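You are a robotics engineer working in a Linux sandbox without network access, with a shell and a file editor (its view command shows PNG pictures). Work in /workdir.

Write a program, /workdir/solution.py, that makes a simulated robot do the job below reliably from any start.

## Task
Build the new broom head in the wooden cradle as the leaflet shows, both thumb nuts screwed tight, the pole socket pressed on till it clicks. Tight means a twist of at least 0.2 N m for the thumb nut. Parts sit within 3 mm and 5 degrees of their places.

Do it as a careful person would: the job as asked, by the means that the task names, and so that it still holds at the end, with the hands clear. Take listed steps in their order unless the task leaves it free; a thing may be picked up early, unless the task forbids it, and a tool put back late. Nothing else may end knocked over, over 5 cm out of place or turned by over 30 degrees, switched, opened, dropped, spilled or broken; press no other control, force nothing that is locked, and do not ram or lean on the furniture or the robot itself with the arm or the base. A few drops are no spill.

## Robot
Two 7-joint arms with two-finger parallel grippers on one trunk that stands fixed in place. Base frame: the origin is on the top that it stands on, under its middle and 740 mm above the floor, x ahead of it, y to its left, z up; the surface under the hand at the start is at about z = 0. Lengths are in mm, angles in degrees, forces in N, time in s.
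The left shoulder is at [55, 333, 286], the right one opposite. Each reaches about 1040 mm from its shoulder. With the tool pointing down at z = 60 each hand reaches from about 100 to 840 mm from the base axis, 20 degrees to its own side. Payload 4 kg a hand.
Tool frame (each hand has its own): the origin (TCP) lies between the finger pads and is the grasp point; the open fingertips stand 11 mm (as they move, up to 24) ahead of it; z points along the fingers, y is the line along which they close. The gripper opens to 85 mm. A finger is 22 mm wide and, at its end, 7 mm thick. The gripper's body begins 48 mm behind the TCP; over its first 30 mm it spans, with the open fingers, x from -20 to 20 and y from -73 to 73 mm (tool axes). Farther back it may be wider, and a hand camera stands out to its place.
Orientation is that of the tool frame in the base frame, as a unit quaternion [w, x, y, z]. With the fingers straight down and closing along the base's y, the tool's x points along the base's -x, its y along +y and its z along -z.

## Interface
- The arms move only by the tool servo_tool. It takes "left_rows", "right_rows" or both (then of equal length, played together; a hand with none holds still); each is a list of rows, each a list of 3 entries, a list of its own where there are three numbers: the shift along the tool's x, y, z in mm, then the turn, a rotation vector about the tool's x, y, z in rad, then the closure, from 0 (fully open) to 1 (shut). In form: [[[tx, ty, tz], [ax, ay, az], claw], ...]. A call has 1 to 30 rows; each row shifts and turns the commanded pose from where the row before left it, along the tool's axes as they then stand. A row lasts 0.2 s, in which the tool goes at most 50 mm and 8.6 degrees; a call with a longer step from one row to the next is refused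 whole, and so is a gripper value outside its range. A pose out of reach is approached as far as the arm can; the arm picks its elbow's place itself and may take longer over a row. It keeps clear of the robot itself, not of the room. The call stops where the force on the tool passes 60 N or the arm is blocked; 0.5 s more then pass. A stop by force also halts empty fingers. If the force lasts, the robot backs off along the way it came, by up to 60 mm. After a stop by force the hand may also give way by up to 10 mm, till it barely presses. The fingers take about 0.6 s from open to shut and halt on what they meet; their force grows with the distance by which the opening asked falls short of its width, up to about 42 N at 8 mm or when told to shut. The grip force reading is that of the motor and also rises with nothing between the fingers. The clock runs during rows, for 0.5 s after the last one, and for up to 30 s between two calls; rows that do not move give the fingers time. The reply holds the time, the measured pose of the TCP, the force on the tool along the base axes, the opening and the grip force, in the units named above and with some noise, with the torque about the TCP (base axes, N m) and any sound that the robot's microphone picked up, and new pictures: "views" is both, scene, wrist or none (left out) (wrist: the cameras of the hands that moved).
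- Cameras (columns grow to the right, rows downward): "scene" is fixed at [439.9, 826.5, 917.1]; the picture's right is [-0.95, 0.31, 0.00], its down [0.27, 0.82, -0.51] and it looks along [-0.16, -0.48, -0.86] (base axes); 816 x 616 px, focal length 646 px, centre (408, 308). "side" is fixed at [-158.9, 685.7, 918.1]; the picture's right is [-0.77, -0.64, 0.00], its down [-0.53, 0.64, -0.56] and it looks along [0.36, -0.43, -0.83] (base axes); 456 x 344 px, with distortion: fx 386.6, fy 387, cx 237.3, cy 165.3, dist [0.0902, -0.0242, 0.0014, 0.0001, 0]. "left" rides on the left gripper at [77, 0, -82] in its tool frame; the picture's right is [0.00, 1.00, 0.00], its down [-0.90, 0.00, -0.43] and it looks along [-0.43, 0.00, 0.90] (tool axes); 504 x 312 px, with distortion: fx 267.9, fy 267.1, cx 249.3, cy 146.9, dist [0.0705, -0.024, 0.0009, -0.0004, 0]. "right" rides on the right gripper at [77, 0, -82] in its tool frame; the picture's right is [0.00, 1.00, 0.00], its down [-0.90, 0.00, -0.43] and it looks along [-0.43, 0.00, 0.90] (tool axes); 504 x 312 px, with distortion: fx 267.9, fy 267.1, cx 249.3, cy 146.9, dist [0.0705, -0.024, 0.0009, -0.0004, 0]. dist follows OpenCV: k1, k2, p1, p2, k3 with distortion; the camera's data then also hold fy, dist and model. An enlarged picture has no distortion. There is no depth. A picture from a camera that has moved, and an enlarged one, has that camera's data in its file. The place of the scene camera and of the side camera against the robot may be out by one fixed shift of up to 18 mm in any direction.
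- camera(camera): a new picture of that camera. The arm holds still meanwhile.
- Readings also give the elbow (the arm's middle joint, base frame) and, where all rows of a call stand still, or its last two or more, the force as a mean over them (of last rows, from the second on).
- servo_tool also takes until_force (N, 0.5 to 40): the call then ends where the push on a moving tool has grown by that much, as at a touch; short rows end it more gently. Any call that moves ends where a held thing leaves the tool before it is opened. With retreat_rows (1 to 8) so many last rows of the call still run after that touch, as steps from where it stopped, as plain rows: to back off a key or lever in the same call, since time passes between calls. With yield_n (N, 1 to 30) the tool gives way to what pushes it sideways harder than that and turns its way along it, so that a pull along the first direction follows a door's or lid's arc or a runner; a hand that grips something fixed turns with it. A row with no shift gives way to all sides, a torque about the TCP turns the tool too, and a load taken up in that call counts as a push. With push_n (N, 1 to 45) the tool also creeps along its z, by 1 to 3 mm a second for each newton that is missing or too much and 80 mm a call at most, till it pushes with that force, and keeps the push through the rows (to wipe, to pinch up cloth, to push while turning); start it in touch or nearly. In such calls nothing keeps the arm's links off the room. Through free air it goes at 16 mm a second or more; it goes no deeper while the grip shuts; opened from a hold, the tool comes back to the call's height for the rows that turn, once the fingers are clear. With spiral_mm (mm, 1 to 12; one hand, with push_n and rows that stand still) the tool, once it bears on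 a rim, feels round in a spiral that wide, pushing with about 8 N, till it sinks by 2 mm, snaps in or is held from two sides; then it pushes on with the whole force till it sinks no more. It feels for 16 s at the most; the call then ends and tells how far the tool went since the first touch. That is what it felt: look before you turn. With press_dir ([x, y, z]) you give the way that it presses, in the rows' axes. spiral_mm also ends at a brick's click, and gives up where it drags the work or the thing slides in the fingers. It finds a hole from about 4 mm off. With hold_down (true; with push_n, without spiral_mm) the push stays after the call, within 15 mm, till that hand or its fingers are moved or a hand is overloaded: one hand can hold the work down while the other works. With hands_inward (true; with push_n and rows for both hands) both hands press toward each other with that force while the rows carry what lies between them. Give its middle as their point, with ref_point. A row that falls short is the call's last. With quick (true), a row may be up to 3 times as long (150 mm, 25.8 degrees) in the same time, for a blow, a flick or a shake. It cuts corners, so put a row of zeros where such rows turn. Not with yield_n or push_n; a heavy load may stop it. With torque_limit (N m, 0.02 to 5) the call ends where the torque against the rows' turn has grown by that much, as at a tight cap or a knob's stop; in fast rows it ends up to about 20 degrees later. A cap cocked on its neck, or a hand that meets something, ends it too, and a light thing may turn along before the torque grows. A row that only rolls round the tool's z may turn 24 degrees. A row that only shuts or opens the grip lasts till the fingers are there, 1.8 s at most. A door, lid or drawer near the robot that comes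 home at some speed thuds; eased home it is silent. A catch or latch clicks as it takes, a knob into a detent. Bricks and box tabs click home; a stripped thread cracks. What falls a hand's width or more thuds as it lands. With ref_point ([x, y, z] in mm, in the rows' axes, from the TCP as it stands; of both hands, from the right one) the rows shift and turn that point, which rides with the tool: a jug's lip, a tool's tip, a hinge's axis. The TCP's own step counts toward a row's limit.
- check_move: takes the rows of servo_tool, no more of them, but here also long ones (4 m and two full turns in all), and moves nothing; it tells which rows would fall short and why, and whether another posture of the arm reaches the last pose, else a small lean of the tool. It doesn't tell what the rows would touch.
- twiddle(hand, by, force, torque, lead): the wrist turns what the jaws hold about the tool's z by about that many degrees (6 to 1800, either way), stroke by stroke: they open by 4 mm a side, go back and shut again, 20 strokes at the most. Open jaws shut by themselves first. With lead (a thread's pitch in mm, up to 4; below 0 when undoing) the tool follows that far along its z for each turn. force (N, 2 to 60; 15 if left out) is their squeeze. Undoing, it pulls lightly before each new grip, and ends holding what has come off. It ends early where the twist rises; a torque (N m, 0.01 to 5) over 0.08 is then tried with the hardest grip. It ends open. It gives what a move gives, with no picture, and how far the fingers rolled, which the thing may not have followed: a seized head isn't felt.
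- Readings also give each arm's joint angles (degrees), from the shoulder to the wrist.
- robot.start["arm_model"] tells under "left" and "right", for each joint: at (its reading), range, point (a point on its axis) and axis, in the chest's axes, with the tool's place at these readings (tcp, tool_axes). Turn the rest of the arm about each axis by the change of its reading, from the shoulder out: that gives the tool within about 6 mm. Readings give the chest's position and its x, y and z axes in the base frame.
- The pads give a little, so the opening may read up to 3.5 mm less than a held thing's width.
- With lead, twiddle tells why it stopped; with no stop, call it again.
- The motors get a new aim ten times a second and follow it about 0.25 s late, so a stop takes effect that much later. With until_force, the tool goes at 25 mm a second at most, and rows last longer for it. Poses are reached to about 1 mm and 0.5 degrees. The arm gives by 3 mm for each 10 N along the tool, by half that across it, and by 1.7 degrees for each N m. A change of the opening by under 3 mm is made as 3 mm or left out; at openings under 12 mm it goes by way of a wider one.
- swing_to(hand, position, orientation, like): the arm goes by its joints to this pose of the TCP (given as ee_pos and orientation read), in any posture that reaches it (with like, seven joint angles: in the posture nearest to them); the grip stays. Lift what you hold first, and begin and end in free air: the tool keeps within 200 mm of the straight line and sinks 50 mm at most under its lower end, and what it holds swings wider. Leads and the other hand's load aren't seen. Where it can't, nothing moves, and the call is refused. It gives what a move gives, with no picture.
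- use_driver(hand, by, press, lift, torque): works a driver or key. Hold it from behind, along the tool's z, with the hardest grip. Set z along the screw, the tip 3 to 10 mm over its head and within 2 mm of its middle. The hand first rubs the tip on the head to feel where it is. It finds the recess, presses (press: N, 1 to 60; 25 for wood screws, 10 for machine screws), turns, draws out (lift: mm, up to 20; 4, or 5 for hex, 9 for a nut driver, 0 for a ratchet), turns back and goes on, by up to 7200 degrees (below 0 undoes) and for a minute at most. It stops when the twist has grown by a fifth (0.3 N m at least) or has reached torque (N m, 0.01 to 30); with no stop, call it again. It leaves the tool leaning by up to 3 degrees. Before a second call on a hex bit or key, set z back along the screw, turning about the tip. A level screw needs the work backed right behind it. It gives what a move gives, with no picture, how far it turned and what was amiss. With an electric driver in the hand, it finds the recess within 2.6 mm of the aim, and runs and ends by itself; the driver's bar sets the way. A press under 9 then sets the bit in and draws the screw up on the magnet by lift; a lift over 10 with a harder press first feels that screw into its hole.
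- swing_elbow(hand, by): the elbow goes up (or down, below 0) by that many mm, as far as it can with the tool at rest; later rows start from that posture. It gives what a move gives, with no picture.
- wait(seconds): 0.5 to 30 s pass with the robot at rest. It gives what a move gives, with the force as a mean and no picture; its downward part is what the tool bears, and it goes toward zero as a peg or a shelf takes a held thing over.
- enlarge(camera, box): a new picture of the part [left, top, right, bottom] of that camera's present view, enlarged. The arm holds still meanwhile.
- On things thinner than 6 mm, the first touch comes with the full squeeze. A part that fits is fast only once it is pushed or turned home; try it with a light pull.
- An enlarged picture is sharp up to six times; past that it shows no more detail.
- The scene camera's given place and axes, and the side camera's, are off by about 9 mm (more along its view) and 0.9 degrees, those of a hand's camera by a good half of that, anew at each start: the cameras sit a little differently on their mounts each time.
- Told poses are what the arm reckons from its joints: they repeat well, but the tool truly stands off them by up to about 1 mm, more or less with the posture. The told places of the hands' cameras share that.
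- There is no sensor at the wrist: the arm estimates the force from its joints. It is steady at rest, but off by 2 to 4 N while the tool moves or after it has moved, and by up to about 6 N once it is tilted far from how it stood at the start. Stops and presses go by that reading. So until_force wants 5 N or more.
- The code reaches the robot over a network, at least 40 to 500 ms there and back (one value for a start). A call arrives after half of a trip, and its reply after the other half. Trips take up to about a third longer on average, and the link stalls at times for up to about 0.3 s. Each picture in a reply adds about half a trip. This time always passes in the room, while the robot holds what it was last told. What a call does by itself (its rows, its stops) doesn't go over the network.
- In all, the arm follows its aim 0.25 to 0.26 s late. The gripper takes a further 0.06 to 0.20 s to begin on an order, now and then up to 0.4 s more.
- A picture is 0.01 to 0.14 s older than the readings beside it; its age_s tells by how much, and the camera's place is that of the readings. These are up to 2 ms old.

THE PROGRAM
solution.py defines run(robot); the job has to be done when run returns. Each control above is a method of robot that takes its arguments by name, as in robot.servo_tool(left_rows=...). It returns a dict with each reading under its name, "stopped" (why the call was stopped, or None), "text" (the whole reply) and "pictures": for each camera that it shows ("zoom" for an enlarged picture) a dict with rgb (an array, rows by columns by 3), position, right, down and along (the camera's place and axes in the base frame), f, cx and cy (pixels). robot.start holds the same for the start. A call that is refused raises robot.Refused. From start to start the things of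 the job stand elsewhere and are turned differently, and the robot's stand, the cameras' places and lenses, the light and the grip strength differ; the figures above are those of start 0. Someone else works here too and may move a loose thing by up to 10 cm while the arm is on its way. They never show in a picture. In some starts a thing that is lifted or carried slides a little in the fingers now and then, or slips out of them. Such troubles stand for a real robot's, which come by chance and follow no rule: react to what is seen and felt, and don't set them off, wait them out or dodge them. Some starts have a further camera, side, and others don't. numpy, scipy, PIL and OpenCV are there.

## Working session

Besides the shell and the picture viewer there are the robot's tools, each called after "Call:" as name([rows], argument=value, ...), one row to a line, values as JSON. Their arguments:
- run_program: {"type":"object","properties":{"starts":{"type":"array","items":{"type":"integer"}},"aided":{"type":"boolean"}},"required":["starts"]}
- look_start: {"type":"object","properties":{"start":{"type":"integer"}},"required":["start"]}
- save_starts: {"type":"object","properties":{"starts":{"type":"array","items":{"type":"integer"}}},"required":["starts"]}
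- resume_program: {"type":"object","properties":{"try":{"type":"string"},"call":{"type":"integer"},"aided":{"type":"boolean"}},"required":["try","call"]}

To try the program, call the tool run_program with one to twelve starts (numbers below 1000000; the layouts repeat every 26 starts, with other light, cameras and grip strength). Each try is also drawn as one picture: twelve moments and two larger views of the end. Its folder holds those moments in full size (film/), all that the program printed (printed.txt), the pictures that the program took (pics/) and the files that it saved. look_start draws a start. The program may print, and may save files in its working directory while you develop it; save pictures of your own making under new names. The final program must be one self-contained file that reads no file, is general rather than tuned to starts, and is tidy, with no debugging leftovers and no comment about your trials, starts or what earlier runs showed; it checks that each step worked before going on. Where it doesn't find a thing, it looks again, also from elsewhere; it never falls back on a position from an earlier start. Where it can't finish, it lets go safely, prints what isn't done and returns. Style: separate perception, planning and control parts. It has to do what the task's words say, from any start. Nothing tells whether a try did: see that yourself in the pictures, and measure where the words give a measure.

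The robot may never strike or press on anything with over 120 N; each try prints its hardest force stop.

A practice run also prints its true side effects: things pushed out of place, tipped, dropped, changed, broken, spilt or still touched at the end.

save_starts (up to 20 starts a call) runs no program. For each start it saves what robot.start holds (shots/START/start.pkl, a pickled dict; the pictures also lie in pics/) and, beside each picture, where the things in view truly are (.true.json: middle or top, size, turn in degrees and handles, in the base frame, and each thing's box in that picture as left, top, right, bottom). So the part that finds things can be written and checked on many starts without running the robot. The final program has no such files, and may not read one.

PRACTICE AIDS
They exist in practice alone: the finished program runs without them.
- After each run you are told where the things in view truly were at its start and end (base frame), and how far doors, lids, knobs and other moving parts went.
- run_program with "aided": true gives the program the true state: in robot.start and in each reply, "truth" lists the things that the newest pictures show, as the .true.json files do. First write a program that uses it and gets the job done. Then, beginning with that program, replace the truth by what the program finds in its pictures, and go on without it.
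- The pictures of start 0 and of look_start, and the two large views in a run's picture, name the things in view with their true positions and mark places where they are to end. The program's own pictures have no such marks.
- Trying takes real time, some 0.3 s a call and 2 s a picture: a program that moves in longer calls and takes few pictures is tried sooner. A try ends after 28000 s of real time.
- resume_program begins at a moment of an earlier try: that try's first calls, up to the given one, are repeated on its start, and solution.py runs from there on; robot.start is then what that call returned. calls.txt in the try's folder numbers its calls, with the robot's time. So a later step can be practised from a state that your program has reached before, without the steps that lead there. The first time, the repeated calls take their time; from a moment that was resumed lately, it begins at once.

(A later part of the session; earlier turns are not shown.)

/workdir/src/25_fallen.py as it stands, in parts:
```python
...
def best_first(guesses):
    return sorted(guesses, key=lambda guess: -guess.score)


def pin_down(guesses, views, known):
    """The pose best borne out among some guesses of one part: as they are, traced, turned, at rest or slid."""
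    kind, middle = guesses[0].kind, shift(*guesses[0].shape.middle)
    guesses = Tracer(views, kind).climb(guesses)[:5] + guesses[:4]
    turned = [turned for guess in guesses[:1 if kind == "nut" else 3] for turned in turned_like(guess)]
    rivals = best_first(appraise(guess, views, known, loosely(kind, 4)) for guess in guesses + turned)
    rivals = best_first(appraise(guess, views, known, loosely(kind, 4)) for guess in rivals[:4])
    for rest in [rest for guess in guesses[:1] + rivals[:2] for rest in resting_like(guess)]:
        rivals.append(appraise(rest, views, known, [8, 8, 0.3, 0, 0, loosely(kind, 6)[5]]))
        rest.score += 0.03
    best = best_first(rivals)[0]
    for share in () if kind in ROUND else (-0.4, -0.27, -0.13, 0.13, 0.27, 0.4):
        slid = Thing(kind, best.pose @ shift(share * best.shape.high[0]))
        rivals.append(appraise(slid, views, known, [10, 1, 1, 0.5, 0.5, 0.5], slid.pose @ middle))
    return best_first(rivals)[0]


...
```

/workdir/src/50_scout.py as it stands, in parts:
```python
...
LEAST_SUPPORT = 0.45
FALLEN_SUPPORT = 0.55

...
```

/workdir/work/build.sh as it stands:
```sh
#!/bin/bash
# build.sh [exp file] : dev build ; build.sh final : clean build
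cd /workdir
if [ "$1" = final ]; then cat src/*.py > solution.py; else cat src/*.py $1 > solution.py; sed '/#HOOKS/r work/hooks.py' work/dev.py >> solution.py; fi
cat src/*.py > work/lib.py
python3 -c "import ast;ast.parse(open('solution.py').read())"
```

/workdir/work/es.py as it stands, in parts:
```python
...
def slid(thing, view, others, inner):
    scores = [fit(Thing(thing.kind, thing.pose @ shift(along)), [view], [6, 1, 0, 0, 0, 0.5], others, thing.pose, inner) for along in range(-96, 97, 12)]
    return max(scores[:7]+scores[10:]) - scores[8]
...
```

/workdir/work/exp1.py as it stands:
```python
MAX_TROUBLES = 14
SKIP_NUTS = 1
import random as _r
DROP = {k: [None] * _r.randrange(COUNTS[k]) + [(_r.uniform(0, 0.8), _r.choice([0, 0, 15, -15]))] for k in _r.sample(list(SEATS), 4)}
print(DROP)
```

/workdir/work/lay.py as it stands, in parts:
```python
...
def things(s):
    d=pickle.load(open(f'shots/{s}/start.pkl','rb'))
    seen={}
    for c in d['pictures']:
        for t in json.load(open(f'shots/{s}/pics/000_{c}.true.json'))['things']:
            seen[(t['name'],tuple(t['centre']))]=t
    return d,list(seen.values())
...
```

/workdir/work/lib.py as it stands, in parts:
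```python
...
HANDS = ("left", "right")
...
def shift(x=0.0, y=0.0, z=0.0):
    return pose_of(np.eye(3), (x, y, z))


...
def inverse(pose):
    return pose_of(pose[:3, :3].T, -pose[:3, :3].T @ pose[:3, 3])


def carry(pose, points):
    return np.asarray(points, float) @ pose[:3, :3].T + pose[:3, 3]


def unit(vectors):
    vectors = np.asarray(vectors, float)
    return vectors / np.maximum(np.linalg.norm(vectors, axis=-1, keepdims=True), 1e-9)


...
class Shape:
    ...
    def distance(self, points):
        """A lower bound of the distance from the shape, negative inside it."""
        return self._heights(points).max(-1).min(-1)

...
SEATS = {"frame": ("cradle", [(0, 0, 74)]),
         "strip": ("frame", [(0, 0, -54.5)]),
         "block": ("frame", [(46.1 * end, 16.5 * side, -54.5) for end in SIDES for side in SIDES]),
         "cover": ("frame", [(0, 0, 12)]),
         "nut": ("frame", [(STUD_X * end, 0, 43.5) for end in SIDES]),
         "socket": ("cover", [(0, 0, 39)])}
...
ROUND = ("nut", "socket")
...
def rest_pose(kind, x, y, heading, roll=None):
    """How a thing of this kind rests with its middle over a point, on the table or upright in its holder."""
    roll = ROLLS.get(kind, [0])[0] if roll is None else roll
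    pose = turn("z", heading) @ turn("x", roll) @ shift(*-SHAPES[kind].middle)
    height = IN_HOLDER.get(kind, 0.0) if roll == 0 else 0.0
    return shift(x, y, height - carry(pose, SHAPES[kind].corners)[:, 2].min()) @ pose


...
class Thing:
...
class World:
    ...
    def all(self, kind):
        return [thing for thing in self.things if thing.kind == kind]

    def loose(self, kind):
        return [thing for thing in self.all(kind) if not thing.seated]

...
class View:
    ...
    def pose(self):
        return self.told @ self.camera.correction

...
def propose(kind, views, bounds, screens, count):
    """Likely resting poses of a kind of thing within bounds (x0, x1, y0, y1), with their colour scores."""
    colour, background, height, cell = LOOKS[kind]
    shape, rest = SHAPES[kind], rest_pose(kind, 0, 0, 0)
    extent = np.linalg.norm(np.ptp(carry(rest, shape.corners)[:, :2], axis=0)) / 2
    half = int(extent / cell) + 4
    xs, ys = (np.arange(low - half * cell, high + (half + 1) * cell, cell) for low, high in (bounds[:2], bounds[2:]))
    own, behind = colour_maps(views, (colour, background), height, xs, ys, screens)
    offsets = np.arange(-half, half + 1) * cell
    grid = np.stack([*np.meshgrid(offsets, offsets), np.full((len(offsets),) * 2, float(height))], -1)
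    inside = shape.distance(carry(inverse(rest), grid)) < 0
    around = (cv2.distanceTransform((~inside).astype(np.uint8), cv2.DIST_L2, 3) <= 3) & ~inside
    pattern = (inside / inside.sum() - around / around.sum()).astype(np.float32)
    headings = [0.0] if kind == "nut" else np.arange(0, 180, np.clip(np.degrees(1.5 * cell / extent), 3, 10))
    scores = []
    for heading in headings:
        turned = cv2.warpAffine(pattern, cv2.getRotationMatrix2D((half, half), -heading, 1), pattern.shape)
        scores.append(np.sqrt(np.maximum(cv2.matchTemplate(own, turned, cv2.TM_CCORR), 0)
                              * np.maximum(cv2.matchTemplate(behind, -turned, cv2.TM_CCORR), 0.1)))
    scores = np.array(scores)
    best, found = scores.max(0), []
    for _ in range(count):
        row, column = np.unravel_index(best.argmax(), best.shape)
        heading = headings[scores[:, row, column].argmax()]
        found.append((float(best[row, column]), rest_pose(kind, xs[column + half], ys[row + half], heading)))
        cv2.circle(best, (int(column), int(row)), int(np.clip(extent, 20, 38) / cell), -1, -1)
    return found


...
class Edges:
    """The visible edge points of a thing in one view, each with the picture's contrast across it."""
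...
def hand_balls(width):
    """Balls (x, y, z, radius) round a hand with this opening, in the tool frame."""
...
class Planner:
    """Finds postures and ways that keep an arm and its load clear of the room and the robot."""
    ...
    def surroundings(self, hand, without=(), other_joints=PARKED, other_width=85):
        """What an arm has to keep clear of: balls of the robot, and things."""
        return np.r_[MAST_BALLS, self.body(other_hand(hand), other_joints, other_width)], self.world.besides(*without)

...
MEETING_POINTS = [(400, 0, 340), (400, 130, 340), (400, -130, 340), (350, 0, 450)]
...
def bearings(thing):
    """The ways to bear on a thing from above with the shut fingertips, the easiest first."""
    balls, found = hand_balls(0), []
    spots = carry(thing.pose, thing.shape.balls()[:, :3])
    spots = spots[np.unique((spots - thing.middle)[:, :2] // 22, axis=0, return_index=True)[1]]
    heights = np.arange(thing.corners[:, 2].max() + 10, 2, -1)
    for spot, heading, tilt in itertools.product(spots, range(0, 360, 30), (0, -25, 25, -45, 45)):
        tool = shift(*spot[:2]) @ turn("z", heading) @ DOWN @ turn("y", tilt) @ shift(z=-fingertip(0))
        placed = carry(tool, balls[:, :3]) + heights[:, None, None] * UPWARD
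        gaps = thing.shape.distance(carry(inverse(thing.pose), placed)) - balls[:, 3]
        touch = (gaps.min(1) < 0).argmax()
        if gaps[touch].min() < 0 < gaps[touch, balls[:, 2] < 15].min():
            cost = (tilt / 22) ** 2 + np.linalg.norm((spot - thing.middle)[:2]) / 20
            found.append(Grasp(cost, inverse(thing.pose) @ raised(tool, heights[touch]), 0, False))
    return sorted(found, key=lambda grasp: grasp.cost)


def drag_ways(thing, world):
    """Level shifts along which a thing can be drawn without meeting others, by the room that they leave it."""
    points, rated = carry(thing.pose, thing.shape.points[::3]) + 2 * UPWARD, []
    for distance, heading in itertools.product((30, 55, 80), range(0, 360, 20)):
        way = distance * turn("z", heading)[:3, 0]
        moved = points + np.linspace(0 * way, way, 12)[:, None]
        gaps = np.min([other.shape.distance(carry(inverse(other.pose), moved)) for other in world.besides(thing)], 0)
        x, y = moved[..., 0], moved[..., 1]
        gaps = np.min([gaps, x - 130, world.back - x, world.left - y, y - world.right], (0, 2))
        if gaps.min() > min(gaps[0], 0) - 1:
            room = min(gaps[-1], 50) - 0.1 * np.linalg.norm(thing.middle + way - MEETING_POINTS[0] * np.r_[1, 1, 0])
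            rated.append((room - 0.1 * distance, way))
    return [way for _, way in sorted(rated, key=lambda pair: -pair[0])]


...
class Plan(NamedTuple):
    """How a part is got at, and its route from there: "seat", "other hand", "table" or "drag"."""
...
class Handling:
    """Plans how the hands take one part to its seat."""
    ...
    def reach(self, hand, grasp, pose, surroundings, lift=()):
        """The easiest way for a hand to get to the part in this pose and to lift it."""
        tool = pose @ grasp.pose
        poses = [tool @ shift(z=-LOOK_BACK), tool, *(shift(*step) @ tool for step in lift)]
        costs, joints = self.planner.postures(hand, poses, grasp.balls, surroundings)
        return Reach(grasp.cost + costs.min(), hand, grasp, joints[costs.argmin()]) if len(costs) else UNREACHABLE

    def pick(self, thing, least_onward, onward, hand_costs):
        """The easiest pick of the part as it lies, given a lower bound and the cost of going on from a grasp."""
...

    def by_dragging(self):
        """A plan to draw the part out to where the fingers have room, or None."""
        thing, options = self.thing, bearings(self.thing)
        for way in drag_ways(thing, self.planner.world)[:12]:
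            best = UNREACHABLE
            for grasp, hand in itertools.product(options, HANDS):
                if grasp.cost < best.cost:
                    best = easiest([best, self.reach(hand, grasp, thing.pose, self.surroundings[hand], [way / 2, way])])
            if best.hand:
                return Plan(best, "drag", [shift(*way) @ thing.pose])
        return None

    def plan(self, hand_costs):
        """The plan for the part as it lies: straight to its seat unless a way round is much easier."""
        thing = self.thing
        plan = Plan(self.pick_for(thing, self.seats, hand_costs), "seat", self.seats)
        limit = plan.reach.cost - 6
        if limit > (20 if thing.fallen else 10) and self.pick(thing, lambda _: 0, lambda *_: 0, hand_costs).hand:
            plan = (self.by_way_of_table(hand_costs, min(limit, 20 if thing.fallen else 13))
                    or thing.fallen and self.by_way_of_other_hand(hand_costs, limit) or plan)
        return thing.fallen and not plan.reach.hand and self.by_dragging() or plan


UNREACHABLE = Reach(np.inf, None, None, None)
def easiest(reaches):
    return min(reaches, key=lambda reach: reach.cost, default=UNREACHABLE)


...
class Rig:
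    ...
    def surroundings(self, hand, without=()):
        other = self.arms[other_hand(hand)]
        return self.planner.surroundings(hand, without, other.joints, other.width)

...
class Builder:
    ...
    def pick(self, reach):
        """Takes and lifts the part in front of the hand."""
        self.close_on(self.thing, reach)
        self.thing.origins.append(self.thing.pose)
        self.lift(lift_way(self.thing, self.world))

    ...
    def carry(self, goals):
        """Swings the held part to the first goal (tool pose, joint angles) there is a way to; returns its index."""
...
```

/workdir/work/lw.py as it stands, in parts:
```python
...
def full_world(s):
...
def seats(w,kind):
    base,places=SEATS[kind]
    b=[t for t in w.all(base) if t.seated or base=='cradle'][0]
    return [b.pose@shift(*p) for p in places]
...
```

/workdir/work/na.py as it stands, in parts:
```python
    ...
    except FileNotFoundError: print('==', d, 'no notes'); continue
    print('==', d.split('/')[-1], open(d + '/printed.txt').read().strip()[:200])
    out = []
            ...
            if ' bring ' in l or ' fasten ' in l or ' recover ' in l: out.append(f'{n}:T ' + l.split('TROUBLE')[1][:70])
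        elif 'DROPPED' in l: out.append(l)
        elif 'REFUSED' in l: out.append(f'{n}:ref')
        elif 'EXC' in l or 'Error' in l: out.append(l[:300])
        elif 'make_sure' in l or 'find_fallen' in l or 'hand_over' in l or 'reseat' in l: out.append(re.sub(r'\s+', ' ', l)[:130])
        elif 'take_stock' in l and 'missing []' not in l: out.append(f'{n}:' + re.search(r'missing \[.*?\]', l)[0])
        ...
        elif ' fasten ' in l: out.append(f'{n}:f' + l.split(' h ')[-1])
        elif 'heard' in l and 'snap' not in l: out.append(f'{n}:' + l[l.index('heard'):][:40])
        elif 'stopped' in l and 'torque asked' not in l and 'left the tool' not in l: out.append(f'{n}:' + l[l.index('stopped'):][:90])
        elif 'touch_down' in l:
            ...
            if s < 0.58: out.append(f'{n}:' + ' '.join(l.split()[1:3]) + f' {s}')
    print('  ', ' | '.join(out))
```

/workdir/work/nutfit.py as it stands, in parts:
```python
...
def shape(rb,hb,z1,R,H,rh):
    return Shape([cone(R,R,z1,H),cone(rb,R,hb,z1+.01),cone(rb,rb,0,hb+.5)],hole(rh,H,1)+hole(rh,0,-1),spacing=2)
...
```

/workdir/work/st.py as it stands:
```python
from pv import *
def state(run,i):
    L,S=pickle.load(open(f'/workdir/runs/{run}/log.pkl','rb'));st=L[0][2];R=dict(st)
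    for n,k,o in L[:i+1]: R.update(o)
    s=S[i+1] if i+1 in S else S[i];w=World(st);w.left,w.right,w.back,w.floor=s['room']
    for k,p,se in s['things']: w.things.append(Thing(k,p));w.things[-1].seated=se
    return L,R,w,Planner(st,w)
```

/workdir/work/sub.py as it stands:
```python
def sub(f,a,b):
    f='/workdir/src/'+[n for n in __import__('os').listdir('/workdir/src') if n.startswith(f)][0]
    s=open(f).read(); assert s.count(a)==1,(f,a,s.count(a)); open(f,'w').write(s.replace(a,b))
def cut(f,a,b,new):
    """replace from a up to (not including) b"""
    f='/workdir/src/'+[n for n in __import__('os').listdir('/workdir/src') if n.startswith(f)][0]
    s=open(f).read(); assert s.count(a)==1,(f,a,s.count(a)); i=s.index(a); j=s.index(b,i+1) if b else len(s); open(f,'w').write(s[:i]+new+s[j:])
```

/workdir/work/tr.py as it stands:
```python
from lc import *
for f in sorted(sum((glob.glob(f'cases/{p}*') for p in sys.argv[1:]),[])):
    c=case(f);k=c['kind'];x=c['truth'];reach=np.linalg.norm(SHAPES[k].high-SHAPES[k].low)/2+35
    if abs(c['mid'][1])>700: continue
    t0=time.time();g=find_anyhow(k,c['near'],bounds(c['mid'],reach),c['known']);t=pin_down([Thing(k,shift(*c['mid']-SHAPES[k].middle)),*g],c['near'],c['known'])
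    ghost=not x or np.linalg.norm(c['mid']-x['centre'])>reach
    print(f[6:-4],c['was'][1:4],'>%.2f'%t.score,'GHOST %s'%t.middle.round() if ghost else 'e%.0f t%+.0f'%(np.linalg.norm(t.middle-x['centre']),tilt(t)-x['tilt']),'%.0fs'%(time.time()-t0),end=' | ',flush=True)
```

```bash
cd /workdir/work; python3 - <<'E'
from sub import *
cut('25','''    best = best_first(rivals)[0]
    for share in''',None,'''    return max(rivals, key=lambda rival: rival.score
               * sum(len(Edges(view, rival, known, 0).points) for view in views) ** (0 if kind in ROUND else 0.5))


def misfit(thing, known):
    """How far a thing would reach into the table or a solid part, or hang in the air, beyond what a fit may be off."""
    points = carry(thing.pose, thing.shape.points)
    gaps = [(other.kind, other.shape.distance(carry(inverse(other.pose), points)).min()) for other in known]
    gaps.append(("table", points[:, 2].min()))
    slotted = (thing.kind + " holder", SEATS[thing.kind][0], "cover" if thing.kind == "socket" else None)
    sunk = -min(gap for kind, gap in gaps if kind not in slotted)
    aloft = min(gap for kind, gap in gaps if kind != "leaflet")
    return max(0.0, sunk - 1.5, aloft - (8 if thing.kind in ROUND else 3))
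''')
sub('25','''    kind, middle = guesses[0].kind, shift(*guesses[0].shape.middle)
''','''    kind = guesses[0].kind
''')
sub('25','''as they are, traced, turned, at rest or slid."""''','''as they are, traced, turned or at rest."""''')
E
tail -c 300 ../src/25_fallen.py; head -5 ../src/30_planning.py; ./build.sh work/exp1.py; export OMP_NUM_THREADS=1; python3 tr.py strip_27[79] strip_276_11 strip_278_1[03] nut_278 cover block > a.txt & timeout 570 python3 tr.py frame  > b.txt; wait; cat a.txt b.txt
```

```text
 = (thing.kind + " holder", SEATS[thing.kind][0], "cover" if thing.kind == "socket" else None)
    sunk = -min(gap for kind, gap in gaps if kind not in slotted)
    aloft = min(gap for kind, gap in gaps if kind != "leaflet")
    return max(0.0, sunk - 1.5, aloft - (8 if thing.kind in ROUND else 3))
# ======================================================================================
# Planning
# ======================================================================================

WRIST_BALLS = np.array([(0, 0, -65, 23), (0, 25, -70, 24), (0, -25, -70, 24), (0, 0, -112, 41),
block_275_262 .75 >0.75 e1 t-1 13s | block_276_288 .74 >0.74 e1 t+0 13s | block_278_461 .72 >0.72 e1 t+0 15s | cover_276_467 .85 >0.85 e1 t-0 15s | cover_278_633 .87 >0.87 e1 t+0 13s | cover_278_732 .79 >0.82 e1 t+0 13s | cover_279_360 .88 >0.88 e0 t+0 13s | cover_289_396 .82 >0.82 e1 t+0 14s | cover_289_454 .87 >0.87 e1 t+0 14s | nut_278_1005 one >0.20 GHOST [ 436. -286.   14.] 11s | nut_278_1210 one >0.23 GHOST [ 432. -296.   33.] 14s | nut_278_1216 .56 >0.33 GHOST [ 532. -170.   17.] 10s | nut_278_1253 one >0.08 GHOST [ 545. -165.    7.] 11s | nut_278_1262 one >0.00 GHOST [327. -82. 129.] 6s | nut_278_1271 one >0.37 GHOST [351.   5.  60.] 9s | nut_278_1306 one >0.12 GHOST [ 545. -169.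    7.] 10s | nut_278_1375 one >0.26 GHOST [ 432. -295.   34.] 14s | nut_278_791 .61 >0.56 GHOST [ 531. -362.   20.] 7s | nut_278_844 one >0.31 GHOST [ 702. -481.  133.] 10s | nut_278_850 one >0.35 GHOST [ 698. -547.  128.] 11s | nut_278_941 .57 >0.41 GHOST [526. -28.  20.] 11s | nut_278_973 .60 >0.35 GHOST [528. -35.  17.] 14s | strip_276_110 one >0.74 e2 t-1 12s | strip_277_295 .81 >0.80 e1 t-0 9s | strip_277_323 one >0.83 e1 t-0 13s | strip_277_333 .83 >0.85 e1 t-0 13s | strip_277_362 .79 >0.79 e0 t-0 13s | strip_278_102 .59 >0.76 e1 t-0 12s | strip_278_134 one >0.75 e1 t-1 12s | strip_279_136 .81 >0.81 e1 t-1 13s | frame_275_68 .85 >0.85 e1 t+0 25s | frame_275_98 .89 >0.90 e1 t+0 28s | frame_277_103 .72 >0.72 e1 t-0 27s | frame_277_133 .72 >0.72 e1 t+0 28s | frame_277_161 .74 >0.74 e1 t-0 27s | frame_277_188 .74 >0.74 e1 t-0 26s | frame_277_217 .71 >0.71 e1 t-0 26s | frame_277_72 .72 >0.70 e1 t+0 25s | frame_279_71 .77 >0.77 e1 t+1 26s | frame_289_103 .74 >0.74 e1 t-0 27s | frame_289_132 .76 >0.76 e1 t-0 28s | frame_289_157 .72 >0.68 e1 t+2 16s | frame_289_72 .79 >0.79 e1 t-0 26s | 
```

```bash
cd /workdir/work; printf '\n\n' >> ../src/25_fallen.py; sed -i 's/FALLEN_SUPPORT = 0.55/FALLEN_SUPPORT = 0.58/' ../src/50_scout.py; ./build.sh work/exp1.py; python3 - <<'E'
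from st import *
L,R,w,pl=state('035_start278',1082)
seat=w.all('frame')[0].pose@shift(*SEATS['nut'][1][0])
for x,y,roll in ((-76,-116,90),(-76,-116,0),(-20,-150,0),(-20,150,180),(-120,200,0),(-40,-500,0)):
    t=Thing('nut',rest_pose('nut',x,y,70,roll));t.fallen=True;w.things.append(t)
    p=Handling(pl,t,seat).plan(dict(left=0,right=0));print(x,y,roll,p.route,p.reach.hand,p.reach.cost,p.reach.joints);w.things.pop()
from PIL import Image
Image.fromarray(L[0][2]['pictures']['scene']['rgb']).save('m.png')
E
```

```text
-76 -116 90 seat left 10.666671675043405 [ 53.68  61.08 -40.    74.44  -5.08  74.96 119.17]
-76 -116 0 seat right 2.200155313469708 [142.67  16.33   0.   123.79  14.16  51.05  37.3 ]
-20 -150 0 seat left 2.148862124253406 [ 78.29  31.59 -10.    97.84 -12.7   49.87  91.39]
-20 150 180 table right 13.087976166615116 [ 44.49  74.45 -40.    62.25 -10.96  84.64 123.95]
-120 200 0 seat left 2.127525231520258 [142.54  18.72   0.   119.96  -0.79  56.31  -1.99]
-40 -500 0 seat right 2.135563769032875 [-116.74   16.01    0.    124.29    2.13   54.62    5.25]
```

View /workdir/work/m.png

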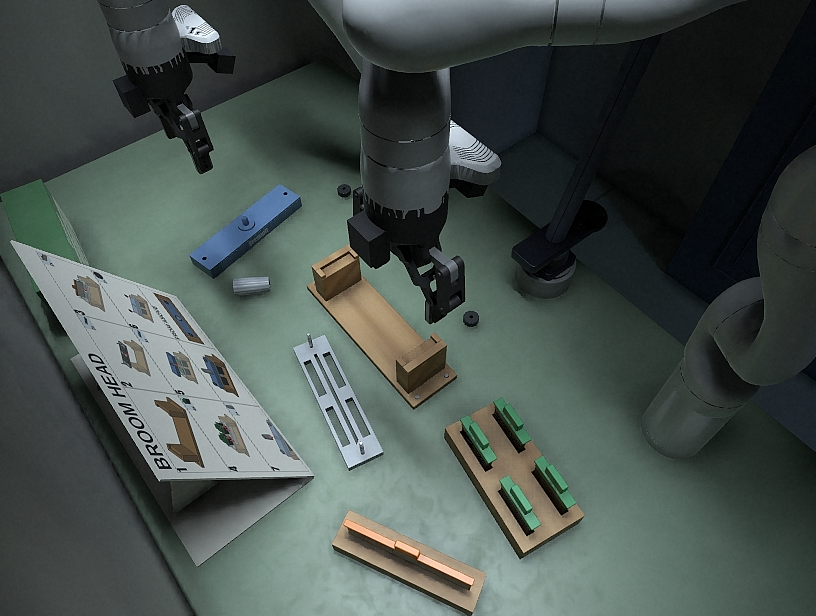

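```bash
cd /workdir/work; python3 - <<'E'
from sub import *
sub('35','''def drag_ways(thing, world):''','''def slip(thing, grasp, way):
    """How far fingertips that bear on a thing would come free of it as they set off; below zero where they push it."""
    balls = hand_balls(0)
    moved = carry(inverse(thing.pose) @ shift(*8 * unit(way)) @ thing.pose @ grasp.pose, balls[:, :3])
    return (thing.shape.distance(moved) - balls[:, 3]).min()


def drag_ways(thing, world):''')
sub('35','''    """The ways to bear on a thing from above with the shut fingertips, the easiest first."""''','''    """The ways to bear on a thing from above with the shut fingertips."""''')
sub('35','''    return sorted(found, key=lambda grasp: grasp.cost)
''','''    return found
''')
sub('35','''            room = min(gaps[-1], 50) - 0.1 * np.linalg.norm(thing.middle + way - MEETING_POINTS[0] * np.r_[1, 1, 0])
            rated.append((room - 0.1 * distance, way))
''','''            rated.append((min(gaps[-1], 50) - 0.1 * np.linalg.norm((thing.middle + way - MEETING_POINTS[0])[:2]), way))
''')
cut('35','''    def by_dragging(self):''','''    def plan(self''','''    def can_pick(self, pose):
        """Whether a hand could take the part at all if it lay in this pose."""
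        thing = Thing(self.thing.kind, pose)
        thing.fallen = self.thing.fallen
        return bool(self.pick(thing, lambda _: 0, lambda *_: 0, dict.fromkeys(HANDS, 0)).hand)

    def by_dragging(self):
        """A plan to draw the part out to where the fingers have room, or None."""
        thing, options = self.thing, bearings(self.thing)
        ways = drag_ways(thing, self.planner.world)[:16]
        for way in sorted(ways, key=lambda way: not self.can_pick(shift(*way) @ thing.pose)):
            best = UNREACHABLE
            costed = [grasp._replace(cost=grasp.cost + 0.7 * (8 + slip(thing, grasp, way))) for grasp in options]
            for grasp, hand in itertools.product(sorted(costed, key=lambda grasp: grasp.cost)[:400], HANDS):
                if grasp.cost < best.cost:
                    best = easiest([best, self.reach(hand, grasp, thing.pose, self.surroundings[hand], [way / 2, way])])
            if best.hand:
                return Plan(best, "drag", [shift(*way) @ thing.pose])
        return None

''')
sub('35','''and self.pick(thing, lambda _: 0, lambda *_: 0, hand_costs).hand:''','''and self.can_pick(thing.pose):''')
E
./build.sh work/exp1.py; cat lw.py | head -40; cat > np.py <<'E'
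from lw import *
import lib
for s in range(int(sys.argv[1]),20,2):
  out=[]
  for lean in (126,56):
    lib.SHOULDER_LEAN=lean;st,w=full_world(s);pl=Planner(st,w);o=[]
    for kind in SEATS:
        for seat in seats(w,kind):
            P=[(Handling(pl,t,seat).plan(dict(left=0,right=0)),t) for t in w.loose(kind)]
            if not P: continue
            p,t=min(P,key=lambda e:e[0].reach.cost);o.append(f'{kind[:2]}{p.route[0]}{p.reach.cost:.0f}');t.pose=seat;t.seated=True
    out.append(o)
  print(s,[(a,b) for a,b in zip(*out) if a!=b],end=' ',flush=True)
E
export OMP_NUM_THREADS=1; python3 np.py 0 > a.txt & python3 np.py 1 > b.txt; wait; cat a.txt b.txt
```

```text
"""worlds from the truth of saved starts"""
from pv import *
def truth_world(s):
    st=pickle.load(open(f'/workdir/shots/{s}/start.pkl','rb'));seen={}
    for f in glob.glob(f'/workdir/shots/{s}/pics/*.true.json'):
        d=json.load(open(f))
        for t in (d if isinstance(d,list) else d['things']): seen[(t['name'],tuple(t['centre']))]=t
    w=World(st);w.floor=0
    for t in seen.values():
        if t['name'] in KIND: w.things.append(Thing(KIND[t['name']],rest_pose(KIND[t['name']],*t['centre'][:2],t.get('yaw',t.get('turn'))+90*(KIND[t['name']]=='socket'))))
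    return st,w
def full_world(s):
    st,w=truth_world(s)
    A=s in (0,2,4,8,9,10,16,17)
    c=w.all('carton')[0].middle[:2] if w.all('carton') else np.array([660,-130 if A else -530])
    if s==19: c=np.array([610,-480])
    if s==10: c=np.array([630,-200])
    if not w.all('carton'): w.things.append(Thing('carton',rest_pose('carton',*c,-96)))
    w.things.append(Thing('cradle',rest_pose('cradle',c[0]-360,c[1]+440,-90)))
    w.back=c[0]+80-25; w.right=c[1]-290+20; w.left=c[1]+1110-20
    return st,w
def seats(w,kind):
    base,places=SEATS[kind]
    b=[t for t in w.all(base) if t.seated or base=='cradle'][0]
    return [b.pose@shift(*p) for p in places]
if __name__=='__main__':
  for s in range(20):
    st,w=full_world(s);pl=Planner(st,w);out=[];t0=time.time()
    for kind in SEATS:
        for seat in seats(w,kind):
            t=(w.loose(kind)or[None])[0]
            if t is None: out.append(kind+'?');continue
            p=Handling(pl,t,seat).plan(dict(left=0,right=0))
            if p.route=='table': g=p.goals;out.append(f'VIA{g[0][:2,3].round()}{yaw(g[0],kind):.0f}:{p.reach.hand[0]}{p.reach.cost:.1f}');t.pose=g[0];p=Handling(pl,t,seat).plan(dict(left=0,right=0));assert p.route=='seat'
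            b=p.reach
            if b.hand:
                tilt=slant((t.pose@b.grasp.pose)[:3,2])
                out.append(f'{kind[:2]}:{b.hand[0]}{b.cost:.1f}'+(f'/{tilt:.0f}' if tilt>1 else ''))
            else: out.append(f'{kind}:NONE{t.middle[:2].round()}')
            t.pose=seat;t.seated=True
0 [] 2 [] 4 [] 6 [] 8 [] 10 [] 12 [] 14 [] 16 [] 18 [] 1 [] 3 [] 5 [] 7 [] 9 [] 11 [] 13 [] 15 [] 17 [] 19 [] 
```

Call:
run_program(starts=[286,287,288,290,292,296], aided=true)

```text
start 286: the program crashed; ended at 3250 s after 1622 calls; force stops 0; side effects: none; picture: runs/036_start286/film.png
truly, at the start (base frame, mm): slotted frame middle [406.0, 201.0, 25.0], turned -87.0 degrees; bristle block middle [168.0, 611.0, 50.0], turned -108.0 degrees; bristle block middle [221.0, 594.0, 50.0], turned -108.0 degrees; bristle block middle [137.0, 516.0, 50.0], turned -108.0 degrees; bristle block middle [191.0, 499.0, 50.0], turned -108.0 degrees; squeegee strip middle [419.0, 609.0, 50.0], turned -89.0 degrees; head cover middle [173.0, 79.0, 23.0], turned -32.0 degrees; thumb nut middle [522.0, -14.0, 8.0], turned 11.0 degrees; thumb nut middle [451.0, -60.0, 8.0], turned -166.0 degrees; pole socket middle [531.0, 53.0, 15.0], turned -27.0 degrees; bristle holder middle [179.0, 555.0, 18.0], turned -108.0 degrees; refill carton middle [660.0, -130.0, 60.0], turned -96.0 degrees; strip holder middle [418.0, 609.0, 15.0], turned -89.0 degrees; leaflet middle [619.0, 311.0, 133.0], turned -89.0 degrees
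truly, at the end (base frame, mm): 
{'nut': [None, (0.7057292168829588, 0)], 'frame': [(0.5500147168528817, -15)], 'socket': [(0.5363056271063107, -15)], 'strip': [(0.13136620272738933, 0)]}
Stopped because no socket was found that a hand can take. Not done: socket.
too many troubles

start 287: the program ran to its end; ended at 1027 s after 551 calls; force stops 0; side effects: none; picture: runs/036_start287/film.png
truly, at the start (base frame, mm): slotted frame middle [438.0, -201.0, 25.0], turned -78.0 degrees; bristle block middle [180.0, 268.0, 50.0], turned -100.0 degrees; bristle block middle [235.0, 259.0, 50.0], turned -100.0 degrees; bristle block middle [163.0, 169.0, 50.0], turned -100.0 degrees; bristle block middle [218.0, 160.0, 50.0], turned -100.0 degrees; squeegee strip middle [487.0, 134.0, 50.0], turned -91.0 degrees; head cover middle [246.0, -511.0, 23.0], turned -85.0 degrees; thumb nut middle [424.0, -487.0, 8.0], turned 66.0 degrees; thumb nut middle [184.0, -136.0, 8.0], turned -57.0 degrees; pole socket middle [500.0, -379.0, 15.0], turned 31.0 degrees; leaflet middle [624.0, -90.0, 133.0], turned -90.0 degrees; strip holder middle [486.0, 134.0, 15.0], turned -91.0 degrees; refill carton middle [660.0, -530.0, 60.0], turned -96.0 degrees
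truly, at the end (base frame, mm): slotted frame middle [301.0, -90.0, 99.0], turned -90.0 degrees; bristle block middle [285.0, -44.0, 64.0], turned -90.0 degrees; bristle block middle [318.0, -43.0, 64.0], turned -90.0 degrees; bristle block middle [318.0, -135.0, 64.0], turned -90.0 degrees; bristle block middle [285.0, -135.0, 64.0], turned -90.0 degrees; squeegee strip middle [302.0, -89.0, 64.0], turned -90.0 degrees; head cover middle [301.0, -89.0, 109.0], turned 90.0 degrees; thumb nut middle [301.0, -192.0, 126.0], turned 155.0 degrees; thumb nut middle [301.0, 12.0, 126.0], turned -58.0 degrees; pole socket middle [301.0, -89.0, 145.0], turned -38.0 degrees
{'cover': [(0.1415604576253256, 0)], 'socket': [(0.4617913906350102, 0)], 'nut': [None, (0.4973761254400789, -15)], 'strip': [(0.5528847443864396, 0)]}
The broom head is built.

start 288: the program ran to its end; ended at 1292 s after 651 calls; force stops 0; side effects: none; picture: runs/036_start288/film.png
truly, at the start (base frame, mm): slotted frame middle [399.0, 386.0, 25.0], turned -94.0 degrees; bristle block middle [201.0, 627.0, 50.0], turned -83.0 degrees; bristle block middle [257.0, 634.0, 50.0], turned -83.0 degrees; bristle block middle [214.0, 528.0, 50.0], turned -83.0 degrees; bristle block middle [269.0, 535.0, 50.0], turned -83.0 degrees; squeegee strip middle [352.0, 682.0, 50.0], turned -85.0 degrees; head cover middle [234.0, 47.0, 23.0], turned 3.0 degrees; thumb nut middle [385.0, 228.0, 8.0], turned 76.0 degrees; thumb nut middle [183.0, 141.0, 8.0], turned 31.0 degrees; pole socket middle [398.0, 161.0, 15.0], turned 78.0 degrees; bristle holder middle [235.0, 581.0, 18.0], turned -83.0 degrees; leaflet middle [611.0, 228.0, 133.0], turned -92.0 degrees; strip holder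 middle [351.0, 682.0, 15.0], turned -85.0 degrees; refill carton middle [660.0, -130.0, 60.0], turned -96.0 degrees
truly, at the end (base frame, mm): slotted frame middle [299.0, 310.0, 99.0], turned -90.0 degrees; bristle block middle [315.0, 264.0, 64.0], turned -90.0 degrees; bristle block middle [283.0, 264.0, 64.0], turned 90.0 degrees; bristle block middle [283.0, 356.0, 64.0], turned -90.0 degrees; bristle block middle [316.0, 356.0, 64.0], turned -90.0 degrees; squeegee strip middle [299.0, 311.0, 64.0], turned -90.0 degrees; head cover middle [299.0, 310.0, 109.0], turned 90.0 degrees; thumb nut middle [299.0, 412.0, 126.0], turned 10.0 degrees; thumb nut middle [299.0, 208.0, 126.0], turned 30.0 degrees; pole socket middle [299.0, 310.0, 145.0], turned 165.0 degrees
{'strip': [(0.2715624141711235, 0)], 'nut': [None, (0.4096448613808799, 15)], 'frame': [(0.6049246918081415, -15)], 'socket': [(0.5525446312077582, -15)]}
The broom head is built.

start 290: the program ran to its end; ended at 1356 s after 708 calls; force stops 1, the hardest at 60 N; side effects: none; picture: runs/036_start290/film.png
truly, at the start (base frame, mm): slotted frame middle [238.0, -13.0, 25.0], turned -149.0 degrees; bristle block middle [195.0, 626.0, 50.0], turned -115.0 degrees; bristle block middle [245.0, 602.0, 50.0], turned -115.0 degrees; bristle block middle [152.0, 536.0, 50.0], turned -115.0 degrees; bristle block middle [203.0, 512.0, 50.0], turned -115.0 degrees; squeegee strip middle [357.0, 556.0, 50.0], turned -103.0 degrees; head cover middle [362.0, -198.0, 23.0], turned -178.0 degrees; thumb nut middle [508.0, -26.0, 8.0], turned -67.0 degrees; thumb nut middle [420.0, 181.0, 8.0], turned -28.0 degrees; pole socket middle [356.0, 155.0, 15.0], turned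 -116.0 degrees; bristle holder middle [199.0, 569.0, 18.0], turned -115.0 degrees; refill carton middle [610.0, -180.0, 60.0], turned -96.0 degrees; leaflet middle [563.0, 312.0, 133.0], turned -91.0 degrees; strip holder middle [355.0, 556.0, 15.0], turned -103.0 degrees
truly, at the end (base frame, mm): slotted frame middle [251.0, 261.0, 99.0], turned -90.0 degrees; bristle block middle [267.0, 215.0, 64.0], turned -90.0 degrees; bristle block middle [267.0, 307.0, 64.0], turned 90.0 degrees; bristle block middle [234.0, 308.0, 64.0], turned 90.0 degrees; bristle block middle [234.0, 215.0, 64.0], turned 90.0 degrees; squeegee strip middle [251.0, 261.0, 64.0], turned -90.0 degrees; head cover middle [251.0, 261.0, 109.0], turned 90.0 degrees; thumb nut middle [250.0, 159.0, 126.0], turned -37.0 degrees; thumb nut middle [251.0, 363.0, 126.0], turned -28.0 degrees; pole socket middle [251.0, 262.0, 145.0], turned 165.0 degrees
{'frame': [(0.48999223083441584, 0)], 'strip': [(0.4053771335928629, -15)], 'cover': [(0.4263351963207671, 15)], 'block': [None, (0.5745342968569372, 0)]}
The broom head is built.

start 292: the program ran to its end; ended at 1186 s after 630 calls; force stops 0; side effects: none; picture: runs/036_start292/film.png
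truly, at the start (base frame, mm): slotted frame middle [452.0, -128.0, 25.0], turned -86.0 degrees; bristle block middle [222.0, 224.0, 50.0], turned -86.0 degrees; bristle block middle [278.0, 229.0, 50.0], turned -86.0 degrees; bristle block middle [229.0, 125.0, 50.0], turned -86.0 degrees; bristle block middle [285.0, 129.0, 50.0], turned -86.0 degrees; squeegee strip middle [459.0, 198.0, 50.0], turned -103.0 degrees; head cover middle [196.0, -311.0, 23.0], turned -80.0 degrees; thumb nut middle [571.0, -385.0, 8.0], turned -155.0 degrees; thumb nut middle [422.0, -501.0, 8.0], turned 42.0 degrees; pole socket middle [343.0, -318.0, 15.0], turned -63.0 degrees; leaflet middle [624.0, -90.0, 133.0], turned -90.0 degrees; refill carton middle [660.0, -530.0, 60.0], turned -96.0 degrees; strip holder middle [458.0, 198.0, 15.0], turned -103.0 degrees; bristle holder middle [253.0, 177.0, 18.0], turned -86.0 degrees
truly, at the end (base frame, mm): slotted frame middle [301.0, -89.0, 99.0], turned -90.0 degrees; bristle block middle [318.0, -135.0, 64.0], turned -90.0 degrees; bristle block middle [285.0, -135.0, 64.0], turned -90.0 degrees; bristle block middle [318.0, -43.0, 64.0], turned -89.0 degrees; bristle block middle [285.0, -44.0, 64.0], turned -90.0 degrees; squeegee strip middle [301.0, -89.0, 64.0], turned 90.0 degrees; head cover middle [302.0, -90.0, 109.0], turned -90.0 degrees; thumb nut middle [301.0, -191.0, 126.0], turned 100.0 degrees; thumb nut middle [301.0, 13.0, 126.0], turned 72.0 degrees; pole socket middle [302.0, -90.0, 145.0], turned -75.0 degrees
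{'strip': [(0.7134716725825231, 0)], 'frame': [(0.16120979099327545, 0)], 'socket': [(0.12678303052265685, 0)], 'nut': [None, (0.16290817121790574, 0)]}
The broom head is built.

start 296: the program ran to its end; ended at 1932 s after 1021 calls; force stops 0; side effects: none; picture: runs/036_start296/film.png
truly, at the start (base frame, mm): slotted frame middle [423.0, 206.0, 25.0], turned 84.0 degrees; bristle block middle [303.0, 538.0, 50.0], turned -100.0 degrees; bristle block middle [358.0, 529.0, 50.0], turned -100.0 degrees; bristle block middle [286.0, 440.0, 50.0], turned -100.0 degrees; bristle block middle [341.0, 430.0, 50.0], turned -100.0 degrees; squeegee strip middle [431.0, 503.0, 50.0], turned -91.0 degrees; head cover middle [123.0, -77.0, 23.0], turned 90.0 degrees; thumb nut middle [315.0, -231.0, 8.0], turned 34.0 degrees; thumb nut middle [440.0, -7.0, 8.0], turned 46.0 degrees; pole socket middle [524.0, -136.0, 15.0], turned 69.0 degrees; strip holder middle [430.0, 503.0, 15.0], turned -91.0 degrees; bristle holder middle [322.0, 484.0, 18.0], turned -100.0 degrees; leaflet middle [588.0, 235.0, 133.0], turned -87.0 degrees
truly, at the end (base frame, mm): slotted frame middle [301.0, 210.0, 99.0], turned 90.0 degrees; bristle block middle [285.0, 165.0, 64.0], turned 90.0 degrees; bristle block middle [317.0, 165.0, 64.0], turned -90.0 degrees; bristle block middle [317.0, 257.0, 64.0], turned -90.0 degrees; bristle block middle [284.0, 257.0, 64.0], turned -90.0 degrees; squeegee strip middle [301.0, 211.0, 64.0], turned 90.0 degrees; head cover middle [301.0, 209.0, 109.0], turned 90.0 degrees; thumb nut middle [301.0, 108.0, 126.0], turned 92.0 degrees; thumb nut middle [301.0, 312.0, 126.0], turned 84.0 degrees; pole socket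 middle [301.0, 209.0, 145.0], turned -40.0 degrees
{'nut': [None, (0.21747864128487723, -15)], 'block': [None, None, (0.1012099002940265, 15)], 'socket': [(0.4687699411746592, 15)], 'strip': [(0.5635048210683998, -15)]}
The broom head is built.
```

```bash
cd /workdir/work; cp -r ../src src_v6; python3 - <<'E'
s=open('na.py').read()
s=s.replace("""        elif 'make_sure' in l or 'find_fallen' in l or""","""        elif 'make_sure' in l: out.append(n + ':ms' + re.sub(r'\\.\\d*(?=[ \\]])(?! \\[)', '', re.sub(r'\\s+', ' ', l.split('->')[1])).replace('TRUE-EST ', 'e').replace('[ ', '['))
        elif 'find_fallen' in l: out.append(l.split('fallen ')[1])
        elif""").replace("elif 'DROPPED' in l: out.append(l)","elif 'DROPPED' in l: out.append(n + ':DROP')").replace("and 'left the tool' not in l:","and 'left the tool' not in l and 'as was asked' not in l:").replace("'snap' not in l:","'snap' not in l and 'thud' not in l:").replace(".read().strip()[:200]",".read().strip().split('}')[-1][:200]")
s=s.replace("    print('  ', ' | '.join(out))","    print('  ', re.sub(r'DROP \\| \\d+:T  the part slipped out of the fingers', 'DROP', ' | '.join(out))[:2600])")
open('na.py','w').write(s)
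E
python3 na.py 036
```

```text
== 036_start286 
Stopped because no socket was found that a hand can take. Not done: socket.
too many troubles
   56:DROP | 71:ms 0.72 [432 286 24] e[-0 -0 0] tilt 0/0 | frame True | [71] plan seat left 0.7 w56 0s | 108:DROP | 131:ms 0.81 [431 551 33] e[0 0 -0] tilt 90/89 | strip True | [131] plan other hand left 12.0 w31.4 9s | 153:wa strip l True sup 0.74 | [162] hand_over right w 4.1 t 369 | 170:wa strip r True sup 0.73 | [180] hand_over left w 8.8 t 405 | 225:examine block 0.55 | 384:DROP | [407] reseat done | 429:ms 0.72 [409 321 8] e[-0 0 -0] tilt 0/0 | nut True | [429] plan seat left 0.2 w26.8 1s | 482:DROP | 501:ms None | 508:ms None | 541:ms None | 544:ms None | 547:ms None | 550:ms None | socket False | 550:T  no socket was found that a hand can take | 560:missing ['socket'] | 589:missing ['socket'] | 606:ms None | 615:ms None | 646:ms None | 649:ms None | 652:ms None | 655:ms None | socket False | 655:T  no socket was found that a hand can take | 665:missing ['socket'] | 696:missing ['socket'] | 714:ms None | 723:ms None | 754:ms None | 757:ms None | 760:ms None | 763:ms None | socket False | 763:T  no socket was found that a hand can take | 773:missing ['socket'] | 804:missing ['socket'] | 823:ms None | 832:ms None | 864:ms None | 867:ms None | 870:ms None | 873:ms None | socket False | 873:T  no socket was found that a hand can take | 883:missing ['socket'] | 913:missing ['socket'] | 931:ms None | 940:ms None | 971:ms None | 974:ms None | 977:ms None | socket False | 977:T  no socket was found that a hand can take | 988:missing ['socket'] | 1018:missing ['socket'] | 1035:ms None | 1044:ms None | 1076:ms None | 1079:ms None | 1082:ms None | 1085:ms None | socket False | 1085:T  no socket was found that a hand can take | 1095:missing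 ['socket'] | 1125:missing ['socket'] | 1141:ms None | 1150:ms None | 1182:ms None | 1185:ms None | 1188:ms None | 1191:ms None | socket False | 1191:T  no socket was found that a hand can take | 1202:missing ['socket'] | 1232:missing ['socket'] | 1248:ms None | 1257:ms None | 1288:ms None | 1291:ms None | 1294:ms None | 1300:ms None | socket False | 1300:T  no socket was found that a hand can take | 1310:missing ['socket'] | 1341:missing ['socket'] | 1358:ms None | 1367:ms None | 1398:ms None | 1401:ms None | 1404:ms None | 1407:ms None | socket False | 1407:T  no socket was found that a hand can take | 1417:missing ['socket'] | 1448:missing ['socket'] | 1465:ms None | 1474:ms None | 1506:ms None | 1509:ms None | 1512:ms None | 1515:ms None | socket False | 1515:T  no socket was found that a hand can take | 1525:missing ['socket'] | 1554:missing ['socket'] | 1572:ms None | 1581:ms None | 1613:ms None | 1616:ms None | 1619:ms 
== 036_start287 
The broom head is built.
   77:DROP | 99:ms 0.76 [446 -5 23] e[0 0 -0] tilt 60/59 | strip True | [99] plan other hand left 12.0 w31.4 10s | 112:ref | 113:ref | 122:wa strip l True sup 0.78 | [133] hand_over right w 4.1 t 321 | 140:wa strip r True sup 0.83 | [152] hand_over left w 8.9 t 362 | 152:ref | 300:DROP | 321:ms 0.80 [311 -469 23] e[0 -0 -0] tilt 0/0 | cover True | [321] plan seat right 0.7 w56 0s | 348:wa cover r True sup 0.69 | 403:DROP | 423:ms 0.81 [207 94 8] e[0 0 -0] tilt 0/0 | nut True | [423] plan seat right 1.4 w26.8 1s | 474:DROP | 496:ms 0.71 [398 -403 15 ] e[-0 -0 0 ] tilt 93/93 | socket True | [496] plan seat right 9.8 w30 0s | 541:f0.7
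== 036_start288 
The broom head is built.
   56:DROP | 71:ms 0.64 [447 365 18] e[0 0 -2] tilt 125/123 | frame True | [71] plan other hand left 13.6 w11.8 14s | 90:wa frame l True sup 0.79 | [99] hand_over right w 56.0 t 286 | 99:ref | 130:DROP | 152:ms None | 156:ms None | 185:ms None | 189:ms None | 192:ms None | 192:ms None | strip False | 192:T  no strip was found that a hand can take | 234:wa strip l True sup 0.76 | 254:wa strip l True sup 0.83 | 457:DROP | 479:ms 0.81 [385 380 8] e[0 -0 -0] tilt 0/0 | nut True | [479] plan seat left 0.9 w26.8 1s | 529:DROP | 552:ms 0.66 [195 256 14] e[-1 -0 0] tilt 93/93 | socket True | 593:ms 0.86 [280 9 15] e[-0 0 -0] tilt 93/93 | socket True | [593] plan seat right 11.2 w30 0s | 643:f0.9
== 036_start290 
The broom head is built.
   59:DROP | 77:ms 0.90 [267 -1 25] e[0 -0 -0] tilt 0/0 | frame True | [77] plan seat right 0.0 w56 0s | 119:DROP | 142:ms 0.68 [375 337 9] e[-0 -0 0] tilt 91/90 | strip True | [142] plan other hand left 11.8 w31.4 5s | 162:wa strip l True sup 0.82 | [171] hand_over right w 4.0 t 385 | 181:wa strip r True sup 0.80 | [193] hand_over left w 8.8 t 436 | 254:DROP | 276:ms 0.70 [419 263 6 ] e[-1 -0 0 ] tilt 87/87 | block True | [276] plan other hand left 4.3 w67.4 3s | [306] plan other hand left 3.8 w67.4 3s | [336] plan other hand left 3.8 w67.4 3s | 346:stopped in row 1 (left hand): the force on the tool passed its limit at 60 N (the readings | 348:ref | 358:wa block l True sup 0.66 | [368] hand_over right w 10.0 t 737 | 400:DROP | 424:ms 0.82 [410 -2 20] e[0 -0 -0] tilt 141/141 | cover True | [424] plan other hand right 18.4 w56 5s | 435:ref | 437:ref | 438:ref | 447:wa cover r True sup 0.80 | 458:stopped (right hand): the arm was blocked (upper arm on something outside); the commanded  | 458:T  the right arm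 was stopped on its way | 463:td45 | [489] reseat done | 518:ms 0.65 [374 124 34] e[0 0 -0] tilt 33/32 | cover True | [518] plan seat right 9.8 w56 1s | 534:ref | 534:ref | 536:ref | 619:tell_ends socket 0.12 | 619:T  the socket is not where it was | 650:inspect socket 0.52 | 693:f0.8
== 036_start292 
The broom head is built.
   54:DROP | 68:ms 0.90 [431 -126 26 ] e[0 -0 -1 ] tilt 0/0 | frame True | [68] plan seat left 0.0 w56 1s | 107:DROP | 130:ms 0.79 [416 17 19] e[1 -0 -0] tilt 87/87 | strip True | [130] plan other hand left 12.5 w31.4 10s | 151:wa strip l True sup 0.72 | [160] hand_over right w 4.1 t 394 | 167:wa strip r True sup 0.79 | [179] hand_over left w 8.9 t 437 | 376:DROP | 389:ms None | 389:ms None | 415:ms None | 421:ms None | 424:ms None | 427:ms None | nut False | 427:T  no nut was found that a hand can take | 470:examine nut 0.25 | 470:T  the nut is not where it was let go | 491:ms 0.82 [316 -257 9 ] e[0 -0 -1 ] tilt 0/0 | nut True | [491] plan seat right 3.0 w26.8 1s | 525:tell_ends socket 0.35 | 525:T  the socket is not where it was | 558:DROP | 579:ms 0.88 [290 -313 15] e[-0 -0 -0] tilt 93/93 | socket True | [579] plan seat right 10.5 w30 0s | 623:f1.1
== 036_start296 
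The broom head is built.
   78:DROP | 103:ms 0.61 [366 296 38 ] e[-2 0 -1 ] tilt 33/33 | strip True | [103] plan drag left 4.9 w0 10s | 132:ms None | 142:ms 0.62 [366 294 34] e[0 1 0] tilt 38/34 | strip True | [142] plan drag left 5.2 w0 6s | 169:ms 0.63 [385 301 10] e[-1 -0 0] tilt 78/77 | strip True | [169] plan drag left 7.8 w0 4s | 198:ms 0.62 [389 295 10] e[-1 -0 0] tilt 83/82 | strip True | [198] plan other hand left 17.7 w31.4 4s | 210:ref | 219:wa strip l True sup 0.67 | [228] hand_over right w 3.8 t 502 | 238:wa strip r True sup 0.79 | [247] hand_over left w 9.0 t 540 | 338:DROP | 361:ms 0.61 [401 363 6] e[-0 0 -0] tilt 87/87 | block True | [361] plan drag left 6.0 w0 3s | [389] plan drag left 6.0 w0 3s | 419:ms None | 430:ms None | 471:ms None | block False | 471:T  no block was found that a hand can take | 483:missing ['block'] | 511:T  no block was found that a hand can take | 534:ms None | 544:ms None | block False | 572:T  no block was found that a hand can take | 586:missing ['block'] | 613:T  no block was found that a hand can take | 636:ms 0.63 [421 295 5] e[-1 0 0] tilt 87/87 | block True | [636] plan other hand left 7.7 w67.4 3s | [646] Error close_on off [-0.2 -0.1  0.1  0.1 -0.1 -0.2] w 73.9 67.4 tipz 3.6 grasp [ -0.   12.6  55.6  71.2  71.2 -68. ] | 646:T  the fingers did not close on the block | 672:ms 0.66 [420 294 5] e[-0 1 0] tilt 87/87 | block True | [672] plan other hand left 7.7 w67.4 2s | [682] Error close_on off [ 0.2 -0.1 -0.5  0.   0.  -0.4] w 73.9 67.4 tipz 4.2 grasp [ -0.   12.6  55.6  71.2  71.2 -68. ] | 682:T  the fingers did not close on the block | 708:ms 0.60 [420 294 6] e[-1 1 -0] tilt 87/85 | block True | [708] plan other hand right 7.1 w67.4 3s | 731:wa block r True sup 0.54 | [741] hand_over left w 9.9 t 1487 | 774:td37 | 811:T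  the nut does not sit in its place | [830] reseat done | 851:ms 0.75 [300 107 126] e[-1 0 -0] tilt 0/0 | nut True | 866:DROP | 889:ms 0.69 [427 38 8] e[-0 0 -0] tilt 0/0 | nut True | [889] plan seat left 0.0 w26.8 1s | 942:DROP | 967:ms 0.89 [454 -89 30] e[-0 1 -0] tilt 0/0 | socket True | [967] plan seat left 0.0 w30 1s | 1013:f0.9
```

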